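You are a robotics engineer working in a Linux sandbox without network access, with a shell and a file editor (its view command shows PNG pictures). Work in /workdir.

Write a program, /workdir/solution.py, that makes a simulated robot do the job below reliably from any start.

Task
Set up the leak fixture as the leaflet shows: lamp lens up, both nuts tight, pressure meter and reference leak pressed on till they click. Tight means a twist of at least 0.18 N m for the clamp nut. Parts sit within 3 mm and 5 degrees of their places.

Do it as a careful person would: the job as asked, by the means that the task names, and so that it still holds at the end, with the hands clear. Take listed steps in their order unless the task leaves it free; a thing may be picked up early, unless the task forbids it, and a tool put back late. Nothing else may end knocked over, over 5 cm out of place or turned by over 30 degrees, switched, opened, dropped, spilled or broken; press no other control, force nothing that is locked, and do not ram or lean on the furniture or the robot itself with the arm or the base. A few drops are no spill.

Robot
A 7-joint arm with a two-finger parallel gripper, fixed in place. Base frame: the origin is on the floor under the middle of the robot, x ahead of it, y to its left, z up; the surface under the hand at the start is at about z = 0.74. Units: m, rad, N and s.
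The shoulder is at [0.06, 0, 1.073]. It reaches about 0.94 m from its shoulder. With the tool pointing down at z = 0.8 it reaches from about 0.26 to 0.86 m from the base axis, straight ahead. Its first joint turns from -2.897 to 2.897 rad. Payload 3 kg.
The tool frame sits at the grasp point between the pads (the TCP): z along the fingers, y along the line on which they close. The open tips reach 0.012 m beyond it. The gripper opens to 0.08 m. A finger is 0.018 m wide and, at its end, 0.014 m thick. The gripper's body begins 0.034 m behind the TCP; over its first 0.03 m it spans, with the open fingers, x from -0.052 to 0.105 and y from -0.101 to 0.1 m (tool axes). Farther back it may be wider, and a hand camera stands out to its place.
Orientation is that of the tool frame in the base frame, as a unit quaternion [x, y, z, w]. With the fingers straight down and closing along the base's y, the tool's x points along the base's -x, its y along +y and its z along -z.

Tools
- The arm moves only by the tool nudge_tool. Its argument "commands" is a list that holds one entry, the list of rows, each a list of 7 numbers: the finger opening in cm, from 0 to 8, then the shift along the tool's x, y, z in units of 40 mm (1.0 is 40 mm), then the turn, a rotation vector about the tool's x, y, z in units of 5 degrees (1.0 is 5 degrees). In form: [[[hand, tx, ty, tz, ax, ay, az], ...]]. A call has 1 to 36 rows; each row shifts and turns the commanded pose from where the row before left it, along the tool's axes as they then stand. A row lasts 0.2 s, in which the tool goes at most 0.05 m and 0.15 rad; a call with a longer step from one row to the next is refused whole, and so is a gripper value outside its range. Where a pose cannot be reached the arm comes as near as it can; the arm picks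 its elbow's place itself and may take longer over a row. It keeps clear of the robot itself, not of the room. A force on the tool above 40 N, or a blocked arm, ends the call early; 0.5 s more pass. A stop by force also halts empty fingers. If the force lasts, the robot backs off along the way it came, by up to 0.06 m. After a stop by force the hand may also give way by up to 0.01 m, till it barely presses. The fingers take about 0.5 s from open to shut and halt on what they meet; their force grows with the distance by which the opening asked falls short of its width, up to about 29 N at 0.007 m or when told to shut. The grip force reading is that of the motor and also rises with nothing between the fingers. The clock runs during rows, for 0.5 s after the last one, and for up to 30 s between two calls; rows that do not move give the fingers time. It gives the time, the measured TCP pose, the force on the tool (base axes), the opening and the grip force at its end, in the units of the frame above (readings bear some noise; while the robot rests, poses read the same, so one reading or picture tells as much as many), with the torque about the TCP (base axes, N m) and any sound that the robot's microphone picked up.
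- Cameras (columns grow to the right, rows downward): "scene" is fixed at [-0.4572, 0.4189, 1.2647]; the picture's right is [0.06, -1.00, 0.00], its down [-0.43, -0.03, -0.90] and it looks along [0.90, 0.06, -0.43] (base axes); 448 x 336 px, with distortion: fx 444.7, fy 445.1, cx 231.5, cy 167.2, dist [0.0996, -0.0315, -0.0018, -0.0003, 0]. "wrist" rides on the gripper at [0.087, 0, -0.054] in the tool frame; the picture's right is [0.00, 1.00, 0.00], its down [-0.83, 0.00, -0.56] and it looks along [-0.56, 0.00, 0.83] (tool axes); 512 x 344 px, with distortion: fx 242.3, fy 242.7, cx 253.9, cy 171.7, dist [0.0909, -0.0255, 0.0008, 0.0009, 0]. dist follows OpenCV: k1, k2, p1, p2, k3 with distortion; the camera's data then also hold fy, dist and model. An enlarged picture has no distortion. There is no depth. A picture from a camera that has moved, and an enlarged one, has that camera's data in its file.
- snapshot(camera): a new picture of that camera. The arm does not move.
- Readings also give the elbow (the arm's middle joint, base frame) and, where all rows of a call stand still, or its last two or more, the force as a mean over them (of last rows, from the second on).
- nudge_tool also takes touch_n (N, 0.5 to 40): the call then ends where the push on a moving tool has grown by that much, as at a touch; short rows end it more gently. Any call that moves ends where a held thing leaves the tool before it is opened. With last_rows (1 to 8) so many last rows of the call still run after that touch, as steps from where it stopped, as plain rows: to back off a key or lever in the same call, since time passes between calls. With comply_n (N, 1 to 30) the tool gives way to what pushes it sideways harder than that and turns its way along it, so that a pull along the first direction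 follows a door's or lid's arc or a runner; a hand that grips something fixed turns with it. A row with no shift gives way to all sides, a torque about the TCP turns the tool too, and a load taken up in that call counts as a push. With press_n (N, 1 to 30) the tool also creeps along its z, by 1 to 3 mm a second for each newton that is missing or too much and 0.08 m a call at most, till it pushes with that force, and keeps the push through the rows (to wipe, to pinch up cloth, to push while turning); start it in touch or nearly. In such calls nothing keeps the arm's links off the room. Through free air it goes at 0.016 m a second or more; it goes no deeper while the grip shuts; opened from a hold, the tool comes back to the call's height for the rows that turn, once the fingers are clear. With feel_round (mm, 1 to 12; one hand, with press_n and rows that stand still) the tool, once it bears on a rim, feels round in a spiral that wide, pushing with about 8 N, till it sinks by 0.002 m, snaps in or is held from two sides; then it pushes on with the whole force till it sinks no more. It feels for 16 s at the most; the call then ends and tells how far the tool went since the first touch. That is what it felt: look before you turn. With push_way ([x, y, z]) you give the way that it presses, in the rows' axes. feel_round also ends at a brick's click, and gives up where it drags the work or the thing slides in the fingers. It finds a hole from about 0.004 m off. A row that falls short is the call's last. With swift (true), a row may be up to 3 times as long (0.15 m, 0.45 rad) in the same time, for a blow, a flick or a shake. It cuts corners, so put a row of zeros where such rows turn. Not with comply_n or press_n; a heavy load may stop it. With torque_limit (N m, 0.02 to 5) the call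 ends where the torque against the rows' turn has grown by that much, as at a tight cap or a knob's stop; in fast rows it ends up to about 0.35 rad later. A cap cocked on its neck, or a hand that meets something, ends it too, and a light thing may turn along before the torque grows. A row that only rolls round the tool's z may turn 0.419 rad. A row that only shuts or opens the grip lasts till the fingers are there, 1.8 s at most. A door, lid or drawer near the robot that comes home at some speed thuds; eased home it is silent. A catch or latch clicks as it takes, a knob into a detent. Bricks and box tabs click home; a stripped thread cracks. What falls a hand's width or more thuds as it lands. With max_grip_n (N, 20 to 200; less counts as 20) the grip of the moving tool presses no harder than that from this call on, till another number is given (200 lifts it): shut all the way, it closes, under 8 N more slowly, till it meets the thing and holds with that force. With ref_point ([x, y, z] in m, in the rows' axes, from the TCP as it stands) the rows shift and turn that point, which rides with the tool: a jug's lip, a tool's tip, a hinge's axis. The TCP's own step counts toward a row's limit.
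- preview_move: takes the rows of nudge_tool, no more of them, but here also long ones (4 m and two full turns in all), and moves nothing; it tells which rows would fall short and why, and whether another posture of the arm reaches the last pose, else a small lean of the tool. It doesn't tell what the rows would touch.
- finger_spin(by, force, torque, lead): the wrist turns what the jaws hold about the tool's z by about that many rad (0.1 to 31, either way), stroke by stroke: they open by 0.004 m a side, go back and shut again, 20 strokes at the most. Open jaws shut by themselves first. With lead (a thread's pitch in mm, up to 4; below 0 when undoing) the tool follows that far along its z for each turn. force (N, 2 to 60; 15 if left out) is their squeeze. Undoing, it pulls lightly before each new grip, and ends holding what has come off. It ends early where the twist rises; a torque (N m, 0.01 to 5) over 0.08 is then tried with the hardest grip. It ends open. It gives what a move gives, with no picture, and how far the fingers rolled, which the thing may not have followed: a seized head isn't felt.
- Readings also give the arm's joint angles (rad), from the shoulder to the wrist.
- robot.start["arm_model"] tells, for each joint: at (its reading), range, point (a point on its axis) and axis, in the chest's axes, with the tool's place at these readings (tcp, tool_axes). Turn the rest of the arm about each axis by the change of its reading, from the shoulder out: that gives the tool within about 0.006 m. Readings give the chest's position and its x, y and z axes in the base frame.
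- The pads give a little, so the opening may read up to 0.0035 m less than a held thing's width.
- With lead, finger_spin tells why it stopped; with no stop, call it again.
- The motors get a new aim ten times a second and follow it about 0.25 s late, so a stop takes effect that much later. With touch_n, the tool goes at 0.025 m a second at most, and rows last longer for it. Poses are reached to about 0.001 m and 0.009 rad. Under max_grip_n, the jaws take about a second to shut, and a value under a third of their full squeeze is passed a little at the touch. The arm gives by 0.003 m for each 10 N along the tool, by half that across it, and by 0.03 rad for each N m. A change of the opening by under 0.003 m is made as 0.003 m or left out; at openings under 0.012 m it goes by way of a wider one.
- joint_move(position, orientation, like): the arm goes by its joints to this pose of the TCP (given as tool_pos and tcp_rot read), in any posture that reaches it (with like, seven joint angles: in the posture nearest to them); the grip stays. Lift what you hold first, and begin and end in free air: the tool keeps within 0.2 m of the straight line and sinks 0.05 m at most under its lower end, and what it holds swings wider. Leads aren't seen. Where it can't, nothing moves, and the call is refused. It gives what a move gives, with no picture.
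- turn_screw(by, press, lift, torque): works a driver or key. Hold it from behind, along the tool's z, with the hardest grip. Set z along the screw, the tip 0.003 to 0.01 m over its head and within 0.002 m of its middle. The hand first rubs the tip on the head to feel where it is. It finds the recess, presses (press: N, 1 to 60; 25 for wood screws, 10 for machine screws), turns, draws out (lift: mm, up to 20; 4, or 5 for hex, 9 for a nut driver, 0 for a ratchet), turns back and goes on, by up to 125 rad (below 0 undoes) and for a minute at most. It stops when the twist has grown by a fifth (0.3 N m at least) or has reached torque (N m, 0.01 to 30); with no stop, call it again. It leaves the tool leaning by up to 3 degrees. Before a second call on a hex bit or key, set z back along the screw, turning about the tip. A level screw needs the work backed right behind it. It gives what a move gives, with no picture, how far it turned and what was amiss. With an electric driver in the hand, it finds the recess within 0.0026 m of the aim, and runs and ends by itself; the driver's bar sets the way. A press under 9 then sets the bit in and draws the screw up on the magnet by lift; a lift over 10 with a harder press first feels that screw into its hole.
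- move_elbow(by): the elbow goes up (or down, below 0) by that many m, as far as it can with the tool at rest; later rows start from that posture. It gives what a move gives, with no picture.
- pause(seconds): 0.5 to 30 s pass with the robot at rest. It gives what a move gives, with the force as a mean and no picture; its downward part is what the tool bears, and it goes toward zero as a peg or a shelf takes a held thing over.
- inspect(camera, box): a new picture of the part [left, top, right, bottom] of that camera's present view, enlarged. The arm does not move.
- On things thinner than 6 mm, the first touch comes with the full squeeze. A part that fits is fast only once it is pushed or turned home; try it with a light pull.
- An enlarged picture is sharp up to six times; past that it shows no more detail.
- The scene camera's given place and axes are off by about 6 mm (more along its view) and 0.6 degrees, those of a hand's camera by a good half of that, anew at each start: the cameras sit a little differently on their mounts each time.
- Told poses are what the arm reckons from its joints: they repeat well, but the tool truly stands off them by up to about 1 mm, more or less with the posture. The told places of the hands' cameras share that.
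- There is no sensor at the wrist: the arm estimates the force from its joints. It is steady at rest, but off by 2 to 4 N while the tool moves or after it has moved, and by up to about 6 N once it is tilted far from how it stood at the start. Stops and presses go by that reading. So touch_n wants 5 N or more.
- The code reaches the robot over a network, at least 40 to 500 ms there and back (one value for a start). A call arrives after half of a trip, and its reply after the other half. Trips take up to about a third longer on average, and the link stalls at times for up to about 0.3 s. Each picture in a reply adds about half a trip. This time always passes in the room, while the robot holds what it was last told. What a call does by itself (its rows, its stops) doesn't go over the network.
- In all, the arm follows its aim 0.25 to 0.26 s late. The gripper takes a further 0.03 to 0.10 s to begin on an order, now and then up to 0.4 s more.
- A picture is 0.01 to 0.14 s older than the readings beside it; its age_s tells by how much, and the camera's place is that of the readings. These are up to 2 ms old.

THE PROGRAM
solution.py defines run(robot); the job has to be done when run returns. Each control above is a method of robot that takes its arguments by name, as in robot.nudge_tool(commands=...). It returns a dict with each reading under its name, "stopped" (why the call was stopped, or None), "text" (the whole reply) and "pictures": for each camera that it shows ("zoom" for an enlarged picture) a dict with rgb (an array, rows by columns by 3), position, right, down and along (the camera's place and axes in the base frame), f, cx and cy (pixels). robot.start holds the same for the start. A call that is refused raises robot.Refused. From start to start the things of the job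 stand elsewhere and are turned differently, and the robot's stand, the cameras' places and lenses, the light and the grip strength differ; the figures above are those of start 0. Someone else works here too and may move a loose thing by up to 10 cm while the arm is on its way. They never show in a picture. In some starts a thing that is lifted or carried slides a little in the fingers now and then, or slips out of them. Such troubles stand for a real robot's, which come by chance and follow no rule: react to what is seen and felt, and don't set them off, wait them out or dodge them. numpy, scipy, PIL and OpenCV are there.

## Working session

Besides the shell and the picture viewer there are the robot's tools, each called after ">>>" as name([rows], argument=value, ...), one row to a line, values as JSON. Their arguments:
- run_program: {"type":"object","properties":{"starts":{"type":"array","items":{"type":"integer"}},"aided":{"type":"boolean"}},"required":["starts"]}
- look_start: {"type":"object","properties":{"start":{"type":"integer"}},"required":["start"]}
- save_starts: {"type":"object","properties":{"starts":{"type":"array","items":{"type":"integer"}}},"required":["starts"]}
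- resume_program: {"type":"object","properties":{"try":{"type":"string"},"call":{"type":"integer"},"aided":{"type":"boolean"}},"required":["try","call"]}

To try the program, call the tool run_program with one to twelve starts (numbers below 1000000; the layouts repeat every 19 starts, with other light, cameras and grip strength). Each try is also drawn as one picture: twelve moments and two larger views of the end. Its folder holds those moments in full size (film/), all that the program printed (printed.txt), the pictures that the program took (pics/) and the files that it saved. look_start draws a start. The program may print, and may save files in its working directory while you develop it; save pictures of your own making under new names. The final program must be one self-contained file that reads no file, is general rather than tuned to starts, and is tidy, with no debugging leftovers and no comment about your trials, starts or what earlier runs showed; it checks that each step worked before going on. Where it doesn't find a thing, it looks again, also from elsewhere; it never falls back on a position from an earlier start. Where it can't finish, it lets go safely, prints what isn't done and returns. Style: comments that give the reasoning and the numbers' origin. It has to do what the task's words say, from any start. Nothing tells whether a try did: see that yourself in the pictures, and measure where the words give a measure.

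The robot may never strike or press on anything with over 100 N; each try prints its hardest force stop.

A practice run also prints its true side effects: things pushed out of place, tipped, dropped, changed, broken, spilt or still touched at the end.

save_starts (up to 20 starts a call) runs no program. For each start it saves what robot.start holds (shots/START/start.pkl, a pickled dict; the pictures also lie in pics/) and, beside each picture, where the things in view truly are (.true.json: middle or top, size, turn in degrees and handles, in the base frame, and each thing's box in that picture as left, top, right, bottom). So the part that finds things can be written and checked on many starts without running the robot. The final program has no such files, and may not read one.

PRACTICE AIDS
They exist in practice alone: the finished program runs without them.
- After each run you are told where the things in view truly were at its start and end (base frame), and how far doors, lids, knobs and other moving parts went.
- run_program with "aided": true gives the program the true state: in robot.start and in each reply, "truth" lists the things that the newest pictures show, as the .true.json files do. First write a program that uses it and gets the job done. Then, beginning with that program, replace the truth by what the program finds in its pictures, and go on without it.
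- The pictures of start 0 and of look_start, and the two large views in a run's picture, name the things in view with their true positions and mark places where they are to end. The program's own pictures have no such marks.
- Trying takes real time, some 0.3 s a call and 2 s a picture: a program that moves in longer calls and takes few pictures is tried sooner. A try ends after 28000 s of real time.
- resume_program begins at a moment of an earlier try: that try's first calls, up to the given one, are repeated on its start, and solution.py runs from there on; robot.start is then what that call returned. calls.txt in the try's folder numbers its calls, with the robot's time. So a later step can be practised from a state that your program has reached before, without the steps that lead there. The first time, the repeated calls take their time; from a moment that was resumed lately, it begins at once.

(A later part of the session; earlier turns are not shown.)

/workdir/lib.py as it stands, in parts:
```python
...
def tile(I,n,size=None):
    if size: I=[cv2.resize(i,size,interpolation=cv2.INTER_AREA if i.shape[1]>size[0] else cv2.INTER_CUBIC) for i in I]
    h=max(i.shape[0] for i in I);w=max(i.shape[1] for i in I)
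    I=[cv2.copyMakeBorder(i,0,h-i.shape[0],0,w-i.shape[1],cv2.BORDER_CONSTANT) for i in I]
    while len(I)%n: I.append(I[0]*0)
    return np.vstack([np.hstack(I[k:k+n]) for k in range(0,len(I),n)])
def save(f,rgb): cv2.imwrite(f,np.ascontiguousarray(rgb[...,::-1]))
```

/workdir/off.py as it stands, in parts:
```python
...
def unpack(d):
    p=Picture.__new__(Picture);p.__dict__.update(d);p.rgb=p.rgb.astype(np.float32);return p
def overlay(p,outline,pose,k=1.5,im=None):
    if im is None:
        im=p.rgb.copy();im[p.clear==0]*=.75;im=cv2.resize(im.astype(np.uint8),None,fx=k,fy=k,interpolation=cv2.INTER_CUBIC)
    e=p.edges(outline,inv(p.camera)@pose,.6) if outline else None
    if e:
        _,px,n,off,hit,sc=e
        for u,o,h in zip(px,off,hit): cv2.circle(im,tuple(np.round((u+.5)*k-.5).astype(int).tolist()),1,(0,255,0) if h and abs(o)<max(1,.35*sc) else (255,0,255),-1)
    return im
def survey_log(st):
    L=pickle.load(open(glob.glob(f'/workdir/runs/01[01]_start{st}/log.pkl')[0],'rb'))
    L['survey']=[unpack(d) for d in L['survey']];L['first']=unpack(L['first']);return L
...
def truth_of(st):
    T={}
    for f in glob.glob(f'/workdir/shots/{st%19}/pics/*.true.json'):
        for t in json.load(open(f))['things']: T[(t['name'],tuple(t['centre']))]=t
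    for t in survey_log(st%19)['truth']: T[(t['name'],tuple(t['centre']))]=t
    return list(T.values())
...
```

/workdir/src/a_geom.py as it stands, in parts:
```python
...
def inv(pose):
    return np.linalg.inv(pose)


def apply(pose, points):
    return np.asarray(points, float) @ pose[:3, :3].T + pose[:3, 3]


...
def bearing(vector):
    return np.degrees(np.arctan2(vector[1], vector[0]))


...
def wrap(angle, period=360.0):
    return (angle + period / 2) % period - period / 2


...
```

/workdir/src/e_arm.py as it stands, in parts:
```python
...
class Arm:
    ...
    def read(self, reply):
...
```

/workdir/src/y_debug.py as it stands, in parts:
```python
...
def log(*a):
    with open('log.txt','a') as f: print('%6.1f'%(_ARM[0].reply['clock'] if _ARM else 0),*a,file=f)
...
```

```bash
cd /workdir; cat src/g_job.py src/y_debug.py src/z_dev.py src/z_survey.py; cat off.py show.py lib.py
```

```text
# ---------------------------------------------------------------------------
# Taking parts and putting them in place.
# ---------------------------------------------------------------------------

HOVER = 60.0  # from this far above its grip, the camera sees a part whole, clear of the fingers
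SPARE = 14.0  # the jaws open this much wider than the part


@dataclass(eq=False)
class Place:
    """Where a part belongs in the fixture's frame, and how far above that it first meets its guides."""
    kind: Kind
    seat: np.ndarray
    lead: float


PLACES = (Place(NEST, shift(z=PLATE_TOP), DOWEL_TOP - PLATE_TOP),
          Place(RING, shift(z=PLATE_TOP + NEST_DECK), NEST_TOP - NEST_DECK),
          Place(LAMP, shift(z=PLATE_TOP + NEST_FLOOR), NEST_TOP - NEST_FLOOR),
          Place(BELL, shift(z=PLATE_TOP + NEST_DECK + RING_HEIGHT), 19.0),
          Place(BAR, shift(z=BAR_SEAT), STUD_TOP - BAR_SEAT),
          Place(NUT, shift(x=-POST_X, z=STUD_TOP - 1), 1.0),
          Place(NUT, shift(x=POST_X, z=STUD_TOP - 1), 1.0),
          Place(METER, shift(-PORT_X, PORT_Y, PORT_TOP), NIPPLE_TOP - PORT_TOP),
          Place(LEAK, shift(PORT_X, PORT_Y, PORT_TOP), NIPPLE_TOP - PORT_TOP))


def direct_grips(kind):
    """The grips, from the point on the mat under a part, with which it can go straight into place."""
    if kind is LEAK:  # it lies on its side and has to stand: lean 45 degrees one way now, the other way then
        return [shift(kind.grip - 20, 0, 16.5) @ hand(0, -45)]
    if kind is RING:
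        return [shift(z=kind.rest[2, 3] + kind.grip) @ hand(facing) @ shift(y=side * 27.0)
                for facing in range(0, 360, 15) for side in (1, -1)]
    # The nest is held by its collar, askew, so that the camera and the gripper's body pass the studs.
    facings = {NEST: (42, -42, 138, -138), BAR: (0, 180)}.get(kind, range(0, 360, 10))
    return [shift(z=kind.rest[2, 3] + kind.grip) @ hand(facing) for facing in facings]


class Hands:
    def __init__(self, bench):
        self.bench, self.arm = bench, bench.arm
        self.thing = self.hold = None  # what is in the fingers, and its pose in the tool frame

    # -- planning

    def best(self, tools, thing, opening, near):
        """Of these poses for taking or releasing, a reachable one with room to spare that faces about `near`."""
        ranked = []
        for k, tool in enumerate(tools):
            room = self.bench.room(tool, thing.kind.width, opening, thing)
            if room > 5.5:
                ranked.append((abs(self.arm.split(tool)[6] - near) / 30 - room, k))
        for _, k in sorted(ranked):
            if self.arm.posture(tools[k]) is not None:
                return k
        return None

    def delivery(self, thing, hold, place):
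        """The turn about the upright with which a part so held goes on its seat, or None."""
        yaws = (0, 180) if thing.kind.period == 180 else range(0, 360, 6)
        seat = self.bench.seat(place)
        k = self.best([raised(seat, (place.lead + 6) * (thing.kind is RING)) @ turn(z=yaw) @ inv(hold) for yaw in yaws], thing, thing.kind.width + 10,
                      self.arm.outward(seat[:3, 3]))
        return None if k is None else yaws[k]

    def direct_grip(self, thing, place):
        grips, foot = direct_grips(thing.kind), thing.foot()
        if thing.kind.period == 180:
            grips = [grip for grip in grips if self.delivery(thing, inv(grip) @ thing.kind.rest, place) is not None]
        k = self.best([foot @ grip for grip in grips], thing, thing.kind.width + SPARE, self.arm.outward(foot[:3, 3]))
        return None if k is None else grips[k]

    # -- taking

    def take(self, thing, grip):
        arm, bench, kind = self.arm, self.bench, thing.kind
        arm.jaws = kind.width + SPARE
        foot = thing.foot()
        planned = foot @ grip
        bench.travel(raised(planned, HOVER))
        bench.note(arm.look())
        if not bench.gauge(thing):
            raise Trouble(f'the {kind.name} is not where it was')
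        tool = thing.foot() @ grip
        if kind.period < 180:  # round, or as good as: keep the hand's bearing
            tool = shift(*(thing.foot() - foot)[:3, 3]) @ planned
        error = six_of(inv(planned) @ tool)
        if (np.linalg.norm(error[:3]) > 12 or np.linalg.norm(error[3:]) > 12
                or bench.room(tool, kind.width, arm.jaws, thing) < 5):
            raise Trouble(f'the {kind.name} has to be taken another way')
        arm.move(raised(tool, 26), 16.0)
        if not arm.move(tool, 4.0, touch_n=8) and arm.pose[2, 3] > tool[2, 3] + 2:
            raise Trouble(f'the fingers met something over the {kind.name}')
        self.thing, self.hold = thing, inv(arm.pose) @ thing.pose
        self.gauge_hold(False)
        arm.set_jaws(0, max_grip_n=20 if kind is RING else 200)
        dbg('closed', kind.name, round(arm.opening, 1), arm.reply['grip_force'], arm.force)  #D
        arm.move(raised(arm.aim, 12), 6.0)
        self.gauge_hold()

    def gauge_hold(self, held=True):
        """Measure how the part sits in the fingers."""
        arm, kind = self.arm, self.thing.kind
        picture = arm.look(surround(placed(kind.solids, arm.pose @ self.hold), 8))
        pose = arm.pose @ self.hold
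        if kind is NUT:
            pose = search(kind.outline, [picture], [pose @ turn(z=yaw) for yaw in range(-10, 10, 2)], grid(1.5, 0.75), 0.4)
        about = shift(*pose[:3, 3]) @ turn(*six_of(arm.pose)[3:]) if kind is RING else arm.pose
        pose, score = fit(kind.outline, [picture], pose, [2, 2, 2, 2, 3, 2 if kind.period else 0], 3.0, about)
        dbg('hold', (inv(arm.pose) @ pose)[:3, 3].round(2), six_of(inv(arm.pose) @ pose @ inv(self.hold)).round(2), round(score, 2), round(arm.opening, 1))  #D
        self.hold = inv(arm.pose) @ pose
        self.thing.pose = pose

    # -- putting

    def bring(self, place):
        """Carry the part over its place and measure both again there. Gives the part's pose when home."""
        bench, thing = self.bench, self.thing
        yaw = self.delivery(thing, self.hold, place)
        if yaw is None:
            raise Trouble(f'the {thing.kind.name} is held badly')
        over = raised(bench.seat(place) @ turn(z=yaw), place.lead + 14)
        bench.travel(over @ inv(self.hold), placed(thing.kind.solids, self.hold), thing, 24.0)
        self.gauge_hold()
        bench.gauge_fixture([2, 2, 1.5, 0.3, 0.3, 0.4])
        return bench.seat(place) @ turn(z=yaw)

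    def line_up(self, pose, tolerance, tries):
        tool = pose @ inv(self.hold)
        self.arm.move(tool, 6.0)
        self.arm.line_up(tool, [tolerance, tolerance, 2.0], tries)

    def insert(self, place, home, newtons=12):
        """Press the part home along its guides; their tapers lead it in from about 2 mm off."""
        self.line_up(raised(home, place.lead + 2), 0.9, 3)
        self.arm.press(newtons, -UP, int(place.lead / 3) + 7)  # it creeps 3 mm a row or more
        dbg('pressed', self.arm.force, tail())  #D
        self.gauge_hold()
        dbg('at', six_of(inv(home) @ self.thing.pose).round(2))  #D

    def hook(self, place, home):
        """The inner finger can't pass the collar's rim. So dip the ring's far side over the collar,
        come down till that finger touches the rim, and let the ring fall the rest of the way."""
        toward = turn(z=bearing(inv(self.hold)[:3, 3]))
        self.line_up(raised(home, place.lead + 6) @ toward @ shift(x=-0.2) @ turn(y=-7) @ inv(toward), 0.5, 6)
        self.arm.move(raised(self.arm.aim, -8), 1.5, touch_n=6)
        self.gauge_hold()
        dbg('at', six_of(inv(home) @ self.thing.pose).round(2))  #D

    def let_go(self):
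        arm, thing = self.arm, self.thing
        thing.pose = arm.pose @ self.hold
        self.thing = self.hold = None
        arm.unload()
        arm.set_jaws(thing.kind.width + 10)
        arm.move(raised(arm.aim, 45), 12.0)

    def check(self, thing, home):
        """Measure a part that has been let go. Gives how it sits against its home."""
        picture = self.arm.look(surround(placed(thing.kind.solids, home), 15))
        outline = unhidden(thing.kind.outline, home, self.bench.solids(but=thing))
        thing.pose, score = fit(outline, [picture], home, [2, 2, 3, 2, 2, 2 if thing.kind.period else 0], 3.0)
        dbg('PLACED', thing.kind.name, six_of(inv(home) @ thing.pose).round(2), round(score, 2))  #D


import pickle, time
_ARM=[]
def dbg(*a):
    print('%6.1f'%(_ARM[0].reply['clock'] if _ARM else 0),*a)
def log(*a):
    with open('log.txt','a') as f: print('%6.1f'%(_ARM[0].reply['clock'] if _ARM else 0),*a,file=f)
np.set_printoptions(suppress=True,linewidth=200)
_init=Arm.__init__
def _init2(self,robot):
    _init(self,robot);_ARM[:]=[self]
Arm.__init__=_init2
_fit=fit;FITS=[]
def fit(outline,pictures,pose,*a,**k):
    r=_fit(outline,pictures,pose,*a,**k)
    if outline is not leaflet_outline:
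        p=pictures[0]
        FITS.append(dict(p=dict(p.__dict__,rgb=p.rgb.astype(np.uint8)),outline=outline.__name__ if outline.__name__!='seen' else [c.cell_contents.__name__ for c in outline.__closure__ if callable(c.cell_contents)][0],start=pose,pose=r[0],score=r[1],clock=_ARM[0].reply['clock'],args=a))
    return r
def dump(**k):
    pickle.dump(dict(fits=FITS,**k),open('log.pkl','wb'))
def snap(name,box=((-45,-60,-10),(45,60,45))):
    arm=_ARM[0];p=arm.look(apply(arm.pose,box_corners(box)) if box else None)
    FITS.append(dict(p=dict(p.__dict__,rgb=p.rgb.astype(np.uint8)),outline=None,name=name,pose=None,score=0,clock=arm.reply['clock']))
def scene(name,size=90):
    arm=_ARM[0];d=arm.scene;c=apply(inv(camera_pose(d)),arm.pose[:3,3]);u=c[:2]/c[2]*d['f']+[d['cx'],d['cy']]
    u=np.clip(u,[size/2,size*3/8],[448-size/2,336-size*3/8]);h=np.array([size/2,size*3/8])
    p=Picture(arm.robot.inspect(camera='scene',box=np.r_[u-h,u+h].round().astype(int).tolist())['pictures']['zoom'])
    FITS.append(dict(p=dict(p.__dict__,rgb=p.rgb.astype(np.uint8)),outline=None,name=name,pose=None,score=0,clock=arm.reply['clock']))
def tail(reply=None):
    t=(reply or _ARM[0].reply)['text'].split('chest axes')[-1].split('\n',1)
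    return t[1].replace('\n',' | ') if len(t)>1 else ''
class Counter:
    def __init__(s,robot,n=0): s._r=robot;s.n=n;s.start=robot.start;s.Refused=robot.Refused
    def __getattr__(s,name):
        f=getattr(s._r,name)
        def call(**k):
            s.n+=1
            r=f(**k)
            if name!='inspect': log('#%d'%s.n,name,{a:b for a,b in k.items() if a!='commands'},len(k['commands'][0]) if 'commands' in k else '','->',r.get('clock'),r.get('opening'),r.get('grip_force'),r.get('force'),r.get('torque'),tail(r))
            return r
        return call
class _P(pickle.Pickler):
    def persistent_id(s,o):
        if isinstance(o,Counter): return ('robot',0)
        if isinstance(o,Kind): return ('kind',KINDS.index(o))
        if isinstance(o,Place): return ('place',PLACES.index(o))
        if isinstance(o,type) and globals().get(o.__name__) is o and o.__module__==__name__: return ('class',o.__name__)
def checkpoint(name,obj):
    n=_ARM[0].robot.n
    with open(f'cp_{name}.pkl','wb') as f: _P(f).dump((n,obj))
    log('CHECKPOINT',name,n)
def restore(robot,path):
    r=Counter(robot)
    class U(pickle.Unpickler):
        def persistent_load(s,p): return {'robot':lambda k:r,'kind':lambda k:KINDS[k],'place':lambda k:PLACES[k],'class':lambda k:globals()[k]}[p[0]](p[1])
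    r.n,obj=U(open('/workdir/runs/'+path,'rb')).load()
    _ARM[:]=[obj.arm]
    return obj

def run(robot):
    h=restore(robot,'029_start3/cp_nut_tight.pkl');arm=h.arm;b=h.bench;robot=arm.robot
    try:
        t=h.thing
        def nut():
            p=arm.look(surround(t.solids(),8))
            t.pose=search(nut_outline,[p],[t.pose@turn(z=y) for y in range(-10,10,2)],grid(5,.5,(0,0,1),(0,0,0))[::3],.4)
            t.pose,s=fit(nut_outline,[p],t.pose,[1,1,2,.5,.5,3],1.5)
            return round(bearing(t.pose[:3,0]),1),round(s,2)
        print(nut(),arm.reply['torque'])
        arm.set_jaws(0);print(nut(),arm.reply['torque'])
        for k in range(9):
            arm.nudge([arm.aim@turn(z=.7 if k<5 else 2)]);print(round(arm.split(arm.pose)[6],1),nut(),arm.reply['torque'][2],end=' | ')
        print()
        h.hold=inv(arm.pose)@t.pose;h.let_go();t.fitted=True
        place=PLACES[6];t=[t for t in b.things if t.kind is place.kind and not t.fitted][0]
        h.take(t,h.direct_grip(t,place));home=h.bring(place)
        h.line_up(raised(home,3),.6,4);arm.press(8,-UP,8);h.gauge_hold();dbg('nut',six_of(inv(home)@t.pose).round(2))
        arm.unload();arm.set_jaws(42)
        for k in range(4):
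            nut()
            g=shift(*b.seat(place)[:2,3],t.pose[2,3]+19.5)@hand(arm.split(arm.pose)[6])
            arm.move(g,4.);arm.line_up(g,[.6,.6,1.5],3)
            r=arm.read(robot.finger_spin(by=31,force=15,torque=.3,lead=1.25));arm.aim=arm.pose;arm.jaws=arm.opening
            print(nut(),(inv(b.fixture)@t.pose)[:3,3].round(2),tail())
            if r['stopped']: break
        h.hold=inv(arm.pose)@t.pose;h.let_go();t.fitted=True
        checkpoint('nuts_done',h)
        place=PLACES[7];t=[t for t in b.things if t.kind is place.kind and not t.fitted][0]
        h.take(t,h.direct_grip(t,place));home=h.bring(place)
        checkpoint('meter_over',h)
        h.line_up(raised(home,place.lead+2),.8,3)
        for f in (8,14,20,26,30):
            arm.press(f,-UP,9);print(f,arm.force,tail());h.gauge_hold();dbg('at',six_of(inv(home)@t.pose).round(2))
    finally: dump()

import pickle
TABLE=740.0
def run(robot):
    arm=Arm(robot);log={}
    size=robot.start['pictures']['scene']['rgb'].shape
    scene=Picture(robot.inspect(camera='scene',box=[0,0,size[1],size[0]])['pictures']['zoom'])
    mat=colours(scene)['mat']
    bs=np.arange(-120,121,5)
    w=np.array([share(scene,mat,[arm.shoulder*[1,1,0]+r*heading(b)+UP*TABLE for r in range(450,850,20)]) for b in bs])
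    mid=(bs*w).sum()/w.sum()
    def station(b,r=530):
        att=hand(b,-12);eye=arm.shoulder*[1,1,0]+r*heading(b)+UP*(TABLE+430)
        return shift(*(eye-(att@arm.camera)[:3,3]))@att
    arm.jaws=50
    arm.move(station(mid,400));ok=arm.calibrate()
    arm.jaws=80
    arm.move(station(mid))
    p=arm.look();log['first']=p
    F=spot_fixture(p,TABLE);out=arm.outward(F[:3,3])
    plate=apply(F,box_corners([[-120,-88,20],[120,54,20]]))
    z=arm.look(plate);F,s=fit(fixture_outline,[z],F,[5,5,5,0,0,1])
    print(ok,six_of(arm.mount).round(2),six_of(F).round(1),round(s,2))
    S=[];T={}
    for b in (0,28,-28):
        arm.move(station(out+b))
        S.append(arm.look())
        for t in robot.pause(seconds=.5)['truth']: T[(t['name'],tuple(t['centre']))]=t
    pk=lambda p:dict(p.__dict__,rgb=p.rgb.astype(np.uint8))
    pickle.dump(dict(F=F,mount=arm.mount,zoom=pk(z),survey=[pk(p) for p in S],first=pk(log['first']),truth=list(T.values()),start={k:v for k,v in robot.start.items()}),open('log.pkl','wb'))
import pickle,glob,sys
for f in ['a_geom','b_shapes','b_solids','c_fit','d_find','e_arm','f_bench']: exec(open(f'/workdir/src/{f}.py').read())
from lib import tile,save
np.set_printoptions(suppress=True,linewidth=200)
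def unpack(d):
    p=Picture.__new__(Picture);p.__dict__.update(d);p.rgb=p.rgb.astype(np.float32);return p
def overlay(p,outline,pose,k=1.5,im=None):
    if im is None:
        im=p.rgb.copy();im[p.clear==0]*=.75;im=cv2.resize(im.astype(np.uint8),None,fx=k,fy=k,interpolation=cv2.INTER_CUBIC)
    e=p.edges(outline,inv(p.camera)@pose,.6) if outline else None
    if e:
        _,px,n,off,hit,sc=e
        for u,o,h in zip(px,off,hit): cv2.circle(im,tuple(np.round((u+.5)*k-.5).astype(int).tolist()),1,(0,255,0) if h and abs(o)<max(1,.35*sc) else (255,0,255),-1)
    return im
def survey_log(st):
    L=pickle.load(open(glob.glob(f'/workdir/runs/01[01]_start{st}/log.pkl')[0],'rb'))
    L['survey']=[unpack(d) for d in L['survey']];L['first']=unpack(L['first']);return L
import json
def truth_of(st):
    T={}
    for f in glob.glob(f'/workdir/shots/{st%19}/pics/*.true.json'):
        for t in json.load(open(f))['things']: T[(t['name'],tuple(t['centre']))]=t
    for t in survey_log(st%19)['truth']: T[(t['name'],tuple(t['centre']))]=t
    return list(T.values())
def tpose(t):
    return shift(1000*t['centre'][0],1000*t['centre'][1],740+(13.4 if t['name']=='seal ring' else 0))@turn(z=t['yaw'])
def dbg(*a): pass
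import sys
exec(open('/workdir/off.py').read())
run=sys.argv[1];L=pickle.load(open(f'/workdir/runs/{run}/log.pkl','rb'));Fs=L['fits']
if len(sys.argv)==2:
    print(' | '.join(f"{i} {f['clock']} {(f['outline'] or f['name']).replace('_outline','')} {f['score']:.2f}" for i,f in enumerate(Fs)))
else:
    ims=[];idx=[int(a) for a in sys.argv[2].split(',')];k=float(sys.argv[3]) if len(sys.argv)>3 else 1;n=int(sys.argv[4]) if len(sys.argv)>4 else 3
    for i in idx:
        f=Fs[i];p=unpack(f['p']);im=overlay(p,globals().get(f['outline']) if f['outline'] else None,f['pose'],k);cv2.putText(im,f"{i} {f['score']:.2f}",(4,16),0,.5,(255,255,0),1);ims.append(im)
    save('/workdir/tmp/a.png',tile(ims,n))
import numpy as np, cv2, pickle, json
from scipy.spatial.transform import Rotation as Rot
def ray(p,uv):
    uv=np.atleast_2d(np.asarray(uv,float))
    K=np.array([[p['f'],0,p['cx']],[0,p.get('fy',p['f']),p['cy']],[0,0,1]])
    d=np.array(p.get('dist',np.zeros(5)),float)
    n=cv2.undistortPoints(uv.reshape(-1,1,2),K,d).reshape(-1,2)
    return n[:,:1]*np.array(p['right'])+n[:,1:]*np.array(p['down'])+np.array(p['along'])
def onz(p,uv,z):
    r=ray(p,uv);o=np.array(p['position']);return o+r*((z-o[2])/r[:,2:])
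def proj(p,X):
    X=np.atleast_2d(X)-np.array(p['position'])
    c=np.stack([X@np.array(p['right']),X@np.array(p['down']),X@np.array(p['along'])],1)
    x,y=c[:,0]/c[:,2],c[:,1]/c[:,2]
    k1,k2,p1,p2,k3=p.get('dist',np.zeros(5));r2=x*x+y*y;g=1+k1*r2+k2*r2*r2+k3*r2**3
    return np.stack([p['f']*(x*g+2*p1*x*y+p2*(r2+2*x*x))+p['cx'],p.get('fy',p['f'])*(y*g+p1*(r2+2*y*y)+2*p2*x*y)+p['cy']],1)
def ortho(p,x0,x1,y0,y1,z,res):
    xs=np.arange(x0,x1,res);ys=np.arange(y1,y0,-res)
    X,Y=np.meshgrid(xs,ys);uv=proj(p,np.stack([X.ravel(),Y.ravel(),np.full(X.size,z)],1)).reshape(X.shape+(2,)).astype(np.float32)
    return cv2.remap(p['rgb'],uv[...,0],uv[...,1],cv2.INTER_LINEAR)
def tile(I,n,size=None):
    if size: I=[cv2.resize(i,size,interpolation=cv2.INTER_AREA if i.shape[1]>size[0] else cv2.INTER_CUBIC) for i in I]
    h=max(i.shape[0] for i in I);w=max(i.shape[1] for i in I)
    I=[cv2.copyMakeBorder(i,0,h-i.shape[0],0,w-i.shape[1],cv2.BORDER_CONSTANT) for i in I]
    while len(I)%n: I.append(I[0]*0)
    return np.vstack([np.hstack(I[k:k+n]) for k in range(0,len(I),n)])
def save(f,rgb): cv2.imwrite(f,np.ascontiguousarray(rgb[...,::-1]))
```

```bash
cd /workdir; cat > t2.py <<'E'
exec(open('/workdir/off.py').read())
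for st in range(19):
    T=truth_of(st);F=survey_log(st)['F']
    sh=1000*(np.array(survey_log(st)['start']['arm_model']['point'][0])+survey_log(st)['start']['chest position'])
    s=''
    seen=[]
    for t in T:
        if any(t['name']==n and np.linalg.norm(np.array(t['centre'])-c)<.005 for n,c in seen): continue
        seen.append((t['name'],np.array(t['centre'])))
        c=1000*np.array(t['centre']);l=apply(inv(F),c)
        if t['name'] in('seal rest','red bin','leaflet','base plate'): continue
        s+=f" {t['name'][:6]}({l[0]:.0f},{l[1]:.0f}|{np.linalg.norm((c-sh)[:2]):.0f})"
    print(st,'sh',apply(inv(F),sh)[:2].round(),s)
print({t['name'] for t in T})
print(T[0])
E
python3 t2.py; python3 - <<'E'
exec(open('/workdir/off.py').read())
ims=[]
for run,i in (('030_start3',27),('013_start3',25)):
    try:
        L=pickle.load(open(f'/workdir/runs/{run}/log.pkl','rb'));f=L['fits'][i];p=unpack(f['p']);ims.append(overlay(p,globals().get(f['outline']),f['pose'],1.3))
    except Exception as e: print(e)
save('/workdir/tmp/a.png',tile(ims,2))
E
ls runs | tail -25 | tr '\n' ' '
```

```text
0 sh [  40. -672.]  nylon (-212,-75|649) seal r(-364,-20|768) deck l(-375,-152|665) test b(-176,106|807) clamp (371,51|796) pressu(325,-183|566) refere(183,-57|632) clamp (48,149|821) clamp (125,146|823)
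1 sh [ -57. -672.]  nylon (-245,-52|648) seal r(-342,-168|579) deck l(-155,-117|564) test b(-272,103|804) clamp (161,-42|667) pressu(90,108|793) refere(262,18|760) clamp (370,107|888) clamp (318,44|808)
2 sh [  42. -671.]  nylon (-211,121|831) seal r(-377,-22|772) deck l(-1,103|776) test b(-265,-84|663) clamp (430,-76|711) pressu(14,-119|552) refere(124,117|792) clamp (159,-45|637) clamp (195,-106|585)
3 sh [-108. -671.]  nylon (-239,-8|676) seal r(-245,-135|553) deck l(-68,108|780) test b(-402,24|755) clamp (32,-262|432) pressu(174,-36|695) refere(385,-151|716) clamp (10,111|791) clamp (241,-2|754)
4 sh [-109. -673.]  nylon (-180,-5|672) seal r(-344,-166|559) deck l(-18,119|797) test b(-366,72|788) clamp (236,66|815) pressu(240,-9|749) refere(82,-199|510) clamp (386,-129|735) clamp (165,-42|688)
5 sh [ -58. -671.]  nylon (-247,109|803) seal r(-272,-156|558) deck l(-185,-32|652) test b(-69,118|789) clamp (207,116|831) pressu(200,-122|607) refere(422,-115|735) clamp (242,-45|695) clamp (51,123|801)
6 sh [  40. -671.]  nylon (-211,-74|648) seal r(-389,-1|796) deck l(-180,99|802) test b(-57,151|828) clamp (331,8|739) pressu(66,-164|508) refere(104,93|767) clamp (127,144|820) clamp (202,-60|632)
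7 sh [-159. -672.]  nylon (-254,187|864) seal r(-317,-116|578) deck l(-188,-144|528) test b(-216,-31|643) clamp (295,-48|772) pressu(-30,62|746) refere(74,-210|518) clamp (-157,54|726) clamp (188,-86|681)
8 sh [  -6. -671.]  nylon (-246,-115|605) seal r(-283,11|736) deck l(-163,76|763) test b(12,101|772) clamp (246,73|785) pressu(169,-147|552) refere(448,-36|780) clamp (61,-120|555) clamp (116,90|770)
9 sh [ 143. -672.]  nylon (-216,-115|663) seal r(-326,-33|793) deck l(-199,40|790) test b(4,137|821) clamp (414,-67|663) pressu(234,-115|565) refere(267,-7|677) clamp (213,-180|497) clamp (74,-179|498)
10 sh [-108. -671.]  nylon (-100,115|786) seal r(-323,56|757) deck l(-382,-128|608) test b(-189,-121|555) clamp (403,-31|818) pressu(125,-208|518) refere(230,-65|693) clamp (143,93|804) clamp (260,-127|657)
11 sh [ 241. -671.]  nylon (10,-205|521) seal r(-240,-145|713) deck l(-349,-166|776) test b(-340,-63|841) clamp (341,87|765) pressu(254,-124|547) refere(200,54|726) clamp (413,122|811) clamp (174,-99|576)
12 sh [  34. -671.]  nylon (-197,-184|539) seal r(-372,89|861) deck l(61,-190|481) test b(-206,-39|676) clamp (236,-3|698) pressu(250,100|800) refere(131,142|819) clamp (241,-72|633) clamp (176,81|765)
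13 sh [  -8. -673.]  nylon (-44,-176|499) seal r(-367,-137|645) deck l(-189,-5|693) test b(-354,73|822) clamp (306,129|862) pressu(384,-71|718) refere(247,-227|514) clamp (78,-237|444) clamp (294,-98|649)
14 sh [ -60. -672.]  nylon (-211,-28|661) seal r(-362,-20|719) deck l(-12,102|775) test b(-216,96|783) clamp (77,-161|529) pressu(-70,-156|516) refere(90,134|820) clamp (156,134|835) clamp (159,-64|646)
15 sh [ -59. -672.]  nylon (-152,88|766) seal r(-378,78|815) deck l(181,78|788) test b(-272,59|762) clamp (332,-83|708) pressu(229,-3|729) refere(325,69|835) clamp (88,113|799) clamp (-5,-130|546)
16 sh [-109. -672.]  nylon (-222,1|682) seal r(-361,16|733) deck l(-91,-160|512) test b(21,141|823) clamp (178,125|847) pressu(333,2|806) refere(207,-20|724) clamp (158,-93|638) clamp (298,-197|625)
17 sh [  -8. -672.]  nylon (-201,-35|666) seal r(-294,77|802) deck l(-119,94|774) test b(-383,-158|637) clamp (138,-216|478) pressu(22,-133|540) refere(195,116|813) clamp (49,125|799) clamp (287,-5|729)
18 sh [ -59. -671.]  nylon (-253,24|722) seal r(-357,56|786) deck l(-131,73|747) test b(-205,-122|568) clamp (261,141|873) pressu(59,106|786) refere(269,-80|676) clamp (186,-250|487) clamp (329,25|797)
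{'nylon nest', 'seal rest', 'clamp nut', 'clamp bar', 'seal ring', 'reference leak', 'pressure meter', 'test bell', 'deck lamp'}
{'name': 'nylon nest', 'centre': [0.413, 0.63, 0.758], 'size': [0.088, 0.058, 0.037], 'yaw': -141.0, 'tilt': 0, 'foot_top_z': [0.74, 0.777]}
011_start14 011_start15 011_start16 011_start17 011_start18 012_start3 012_start7 013_start3 014_start3 015_start3 016_start3 017_start3 018_start3 019_start3 020_start3 021_start3 022_start3 023_start3 024_start3 025_start3 026_start3 027_start3 028_start3 029_start3 030_start3 
```

View /workdir/tmp/a.png

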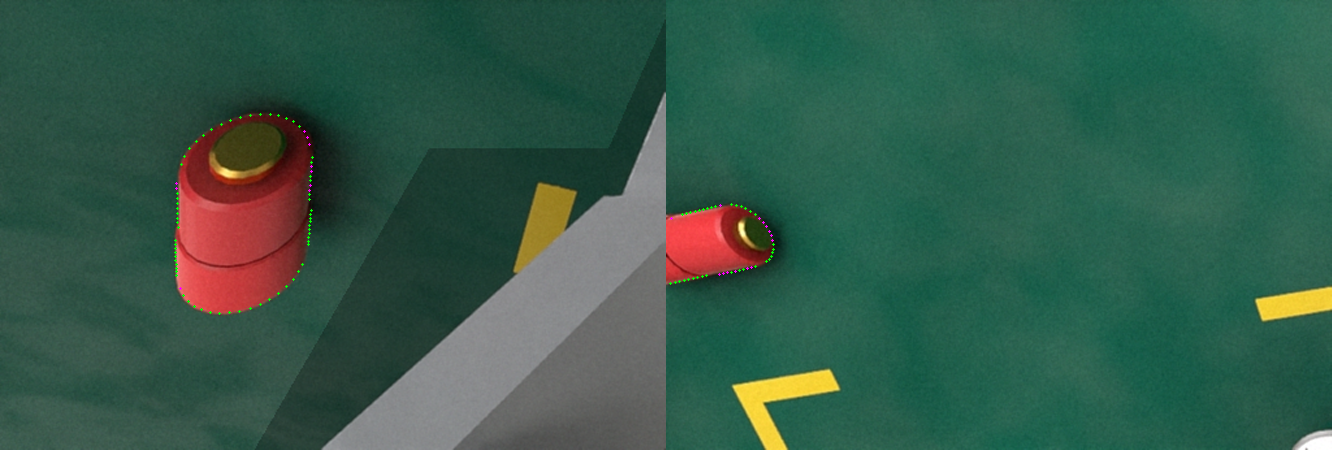

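View /workdir/start0/pics/000_scene.png

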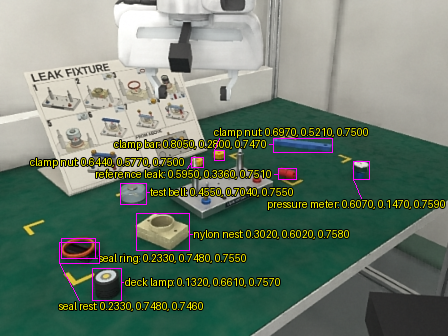

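```bash
cd /workdir; python3 - <<'E'
exec(open('/workdir/off.py').read())
for st in range(19):
    T=truth_of(st);L=survey_log(st);F=L['F']
    sh=1000*(np.array(L['start']['arm_model']['point'][0])+L['start']['chest position'])
    s='';seen=set()
    for t in T:
        if t['name'] in seen or t['name'] not in('seal rest','clamp bar','reference leak','nylon nest'): continue
        seen.add(t['name']);c=1000*np.array(t['centre'])
        s+=f" {t['name'][-4:]}(r{np.linalg.norm((c-sh)[:2]):.0f} yaw-radial {wrap(t['yaw']-bearing(c-sh)):.0f})"
    print(st,s)
print(L['start']['arm_model']['range'])
print([t for t in T if t['name']=='reference leak'][0])
E
cat runs/030_start3/printed.txt | cut -c1-220 | tail -30; grep -h "hold" runs/027_start3/printed.txt | cut -c1-150
```

```text
0  nest(r649 yaw-radial -7)  bar(r796 yaw-radial 56) leak(r632 yaw-radial 27) rest(r768 yaw-radial -10)
1  nest(r648 yaw-radial -155)  bar(r667 yaw-radial 7) leak(r760 yaw-radial 2) rest(r579 yaw-radial 7)
2  nest(r831 yaw-radial -169)  bar(r711 yaw-radial -111) leak(r792 yaw-radial 1) rest(r772 yaw-radial -48)
3  nest(r676 yaw-radial 49)  bar(r432 yaw-radial -139) leak(r716 yaw-radial 134) rest(r553 yaw-radial 10)
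4  nest(r672 yaw-radial -128)  bar(r815 yaw-radial 121) leak(r510 yaw-radial -73) rest(r559 yaw-radial -13)
5  nest(r803 yaw-radial -85)  bar(r831 yaw-radial -91) leak(r735 yaw-radial 173) rest(r558 yaw-radial -50)
6  nest(r648 yaw-radial -98)  bar(r739 yaw-radial -93) leak(r767 yaw-radial -83) rest(r796 yaw-radial -40)
7  nest(r864 yaw-radial -88)  bar(r772 yaw-radial -117) leak(r518 yaw-radial 170) rest(r578 yaw-radial -26)
8  nest(r605 yaw-radial -53)  bar(r785 yaw-radial 68) leak(r780 yaw-radial 24) rest(r736 yaw-radial -44)
9  nest(r663 yaw-radial -161)  bar(r663 yaw-radial -137) leak(r677 yaw-radial 25) rest(r793 yaw-radial -4)
10  nest(r786 yaw-radial -67)  bar(r818 yaw-radial 5) leak(r693 yaw-radial 126) rest(r757 yaw-radial -51)
11  nest(r521 yaw-radial 26)  bar(r765 yaw-radial -178) leak(r726 yaw-radial 94) rest(r713 yaw-radial -32)
12  nest(r539 yaw-radial -174)  bar(r698 yaw-radial 101) leak(r819 yaw-radial -51) rest(r861 yaw-radial -26)
13  nest(r499 yaw-radial 148)  bar(r862 yaw-radial -48) leak(r514 yaw-radial 162) rest(r645 yaw-radial 1)
14  nest(r661 yaw-radial -34)  bar(r529 yaw-radial 94) leak(r820 yaw-radial -160) rest(r719 yaw-radial -29)
15  nest(r766 yaw-radial -52)  bar(r708 yaw-radial 48) leak(r835 yaw-radial 54) rest(r815 yaw-radial -60)
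16  nest(r682 yaw-radial 145)  bar(r847 yaw-radial -58) leak(r724 yaw-radial 37) rest(r733 yaw-radial -19)
17  nest(r666 yaw-radial 130)  bar(r478 yaw-radial 146) leak(r813 yaw-radial -50) rest(r802 yaw-radial -51)
18  nest(r722 yaw-radial 158)  bar(r873 yaw-radial 105) leak(r676 yaw-radial 8) rest(r786 yaw-radial 12)
[[-2.86234, 2.86234], [-1.72788, 1.72788], [-2.86234, 2.86234], [0.10472, 3.03687], [-2.86234, 2.86234], [-0.57596, 3.12414], [-3.64774, 2.07694]]
{'name': 'reference leak', 'centre': [0.709, 0.188, 0.751], 'size': [0.022, 0.022, 0.044], 'yaw': 24.0, 'tilt': 91, 'foot_top_z': [0.739, 0.762]}
 481.0 closed nut 30.7 39.2 [ 0.4 -1.8  0.7]
 482.6 hold [-2.46 -0.05 20.18] [-0.23  0.02  0.21  0.14  0.12  0.09] 0.98 30.7
 494.3 hold [-2.44  0.09 20.22] [-0.04 -0.02  0.03 -0.35  0.18 -0.82] 0.97 30.7
 494.3 fixture [-0.46 -0.6   0.59  0.08 -0.03  0.08] 0.94
 500.6 hold [-2.57 -0.03 20.3 ] [-0.13  0.04  0.08  0.34  0.01  1.05] 0.95 30.7
 500.6 nut [-1.18 -0.02 -6.43  0.44  0.6  -0.79]
(np.float64(-160.7), np.float64(0.95)) [70.16  0.32 98.61] fingers rolled: 17.802 | strokes: 7
(np.float64(-165.0), np.float64(0.95)) [70.6  -0.07 95.32] fingers rolled: 15.708 | strokes: 6
(np.float64(-166.8), np.float64(0.97)) [70.35  0.52 95.06] fingers rolled: 4.102 | strokes: 4 | stopped: the twist at the wrist rose to the torque asked for
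 692.3 gauge pressure meter [ 0.09  0.05 -0.03  0.    0.    0.  ] 0.71
 699.7 hold [ 0.67 -0.56 36.34] [-0.14 -0.21  0.25 -0.58  0.49 -0.  ] 0.81 51.8
 701.9 closed pressure meter 37.0 38.8 [ 0.9 -0.8  0.6]
 703.5 hold [ 0.71  0.05 36.1 ] [-0.03  0.89 -0.24  0.44  0.1   0.  ] 0.9 37.0
 718.6 hold [ 0.68  0.19 36.14] [ 0.15 -0.15  0.04 -0.45 -0.28 -0.  ] 0.42 37.0
 718.6 fixture [-0.35  1.61  0.14 -0.02  0.01 -0.15] 0.83
8 [ 0.  -0.6  0.6] 
 726.9 hold [ 1.26  1.68 37.12] [ 0.41  1.58  0.98  0.13  0.26 -0.  ] 0.0 37.0
 726.9 at [ 0.04  1.91  0.85 -0.22  0.33  0.02]
14 [-0.7 -2.4 12.9] 
 730.4 hold [ 1.33  2.77 36.42] [-0.57  1.13 -0.67  0.07  1.   -0.  ] 0.0 37.0
 730.4 at [-0.8   2.82  0.5   0.26  1.53  0.03]
20 [-2.2 -4.3 19.5] heard: snap
 733.9 hold [ 1.33  2.77 36.42] [-0. -0. -0. -0. -0.  0.] 0.0 37.1
 733.9 at [-0.2   2.72 -0.46  0.45  1.51  0.04]
26 [-0.7 -3.4 24.8] 
 737.3 hold [ 1.65  3.47 36.14] [-0.33  0.7  -0.25  0.    1.03 -0.  ] 0.0 37.1
 737.3 at [-0.31  3.68 -0.12  0.72  2.67 -0.04]
30 [-2.  -4.9 29.3] 
 740.8 hold [ 1.5   3.57 35.38] [-0.7   0.04 -0.73 -0.09  0.87 -0.  ] 0.0 37.1
 740.8 at [-0.43  3.57  0.55  1.02  3.54 -0.08]
 104.0 hold [ -0.38 -26.78   9.76] [-0.03 -0.05 -0.03 -0.09 -0.02  0.  ] 0.96 4.3
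 111.1 hold [ -0.61 -26.72   9.86] [-0.19 -0.02 -0.13 -0.49 -0.25 -0.  ] 0.78 4.3
 125.3 hold [-1.28  1.26 37.99] [-0.96  0.07  0.51  0.01 -0.26  0.  ] 0.96 56.1
 129.7 hold [-1.43  0.17 38.06] [-0.16 -1.06  0.07  0.05  0.01 -0.  ] 0.96 40.7
 133.9 hold [-1.51  0.13 38.12] [-0.06 -0.02  0.06  0.03 -0.03 -0.  ] 0.99 40.7
 141.4 hold [-1.53  0.07 38.01] [ 0.21  0.   -0.1   0.1  -0.35 -0.  ] 0.88 40.7
 159.7 hold [-0.73  1.08 22.85] [-0.74  0.53 -0.15 -0.03 -1.1  -0.  ] 1.0 71.8
 163.8 hold [-0.73  0.03 22.72] [-0.02 -1.05 -0.13  0.    0.06  0.  ] 1.0 57.1
 171.9 hold [-0.78  0.02 22.75] [-0.04 -0.01  0.03  0.01 -0.03  0.  ] 1.0 57.1
 179.2 hold [ 0.43 -0.05 22.15] [ 1.51 -0.06 -0.58  0.03 -0.74  0.  ] 0.77 57.1
 196.8 hold [ 0.36  0.19 15.08] [-0.57  0.65 -0.06 -0.24  0.27 -0.06] 0.99 38.1
 200.5 hold [ 0.27  0.03 14.73] [-0.03 -0.18 -0.35 -0.07 -0.24  0.01] 1.0 23.7
 207.8 hold [ 0.51  0.17 14.84] [ 0.17 -0.17  0.11 -1.2   0.28 -0.14] 0.88 23.7
 217.8 hold [ 0.49  0.48 15.24] [ 0.01  0.05  0.4  -0.98 -0.11  0.02] 0.77 23.7
 234.4 hold [-2.22  1.25 19.54] [-1.25  0.44  0.16 -0.1  -0.91 -0.05] 0.98 45.6
 238.1 hold [-2.39  0.09 19.36] [-0.16 -1.06 -0.18  0.28 -0.02  0.12] 1.0 31.2
 244.9 hold [-2.36  0.06 19.77] [-0.17 -0.07  0.38  0.11  0.55 -1.77] 0.98 30.7
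```

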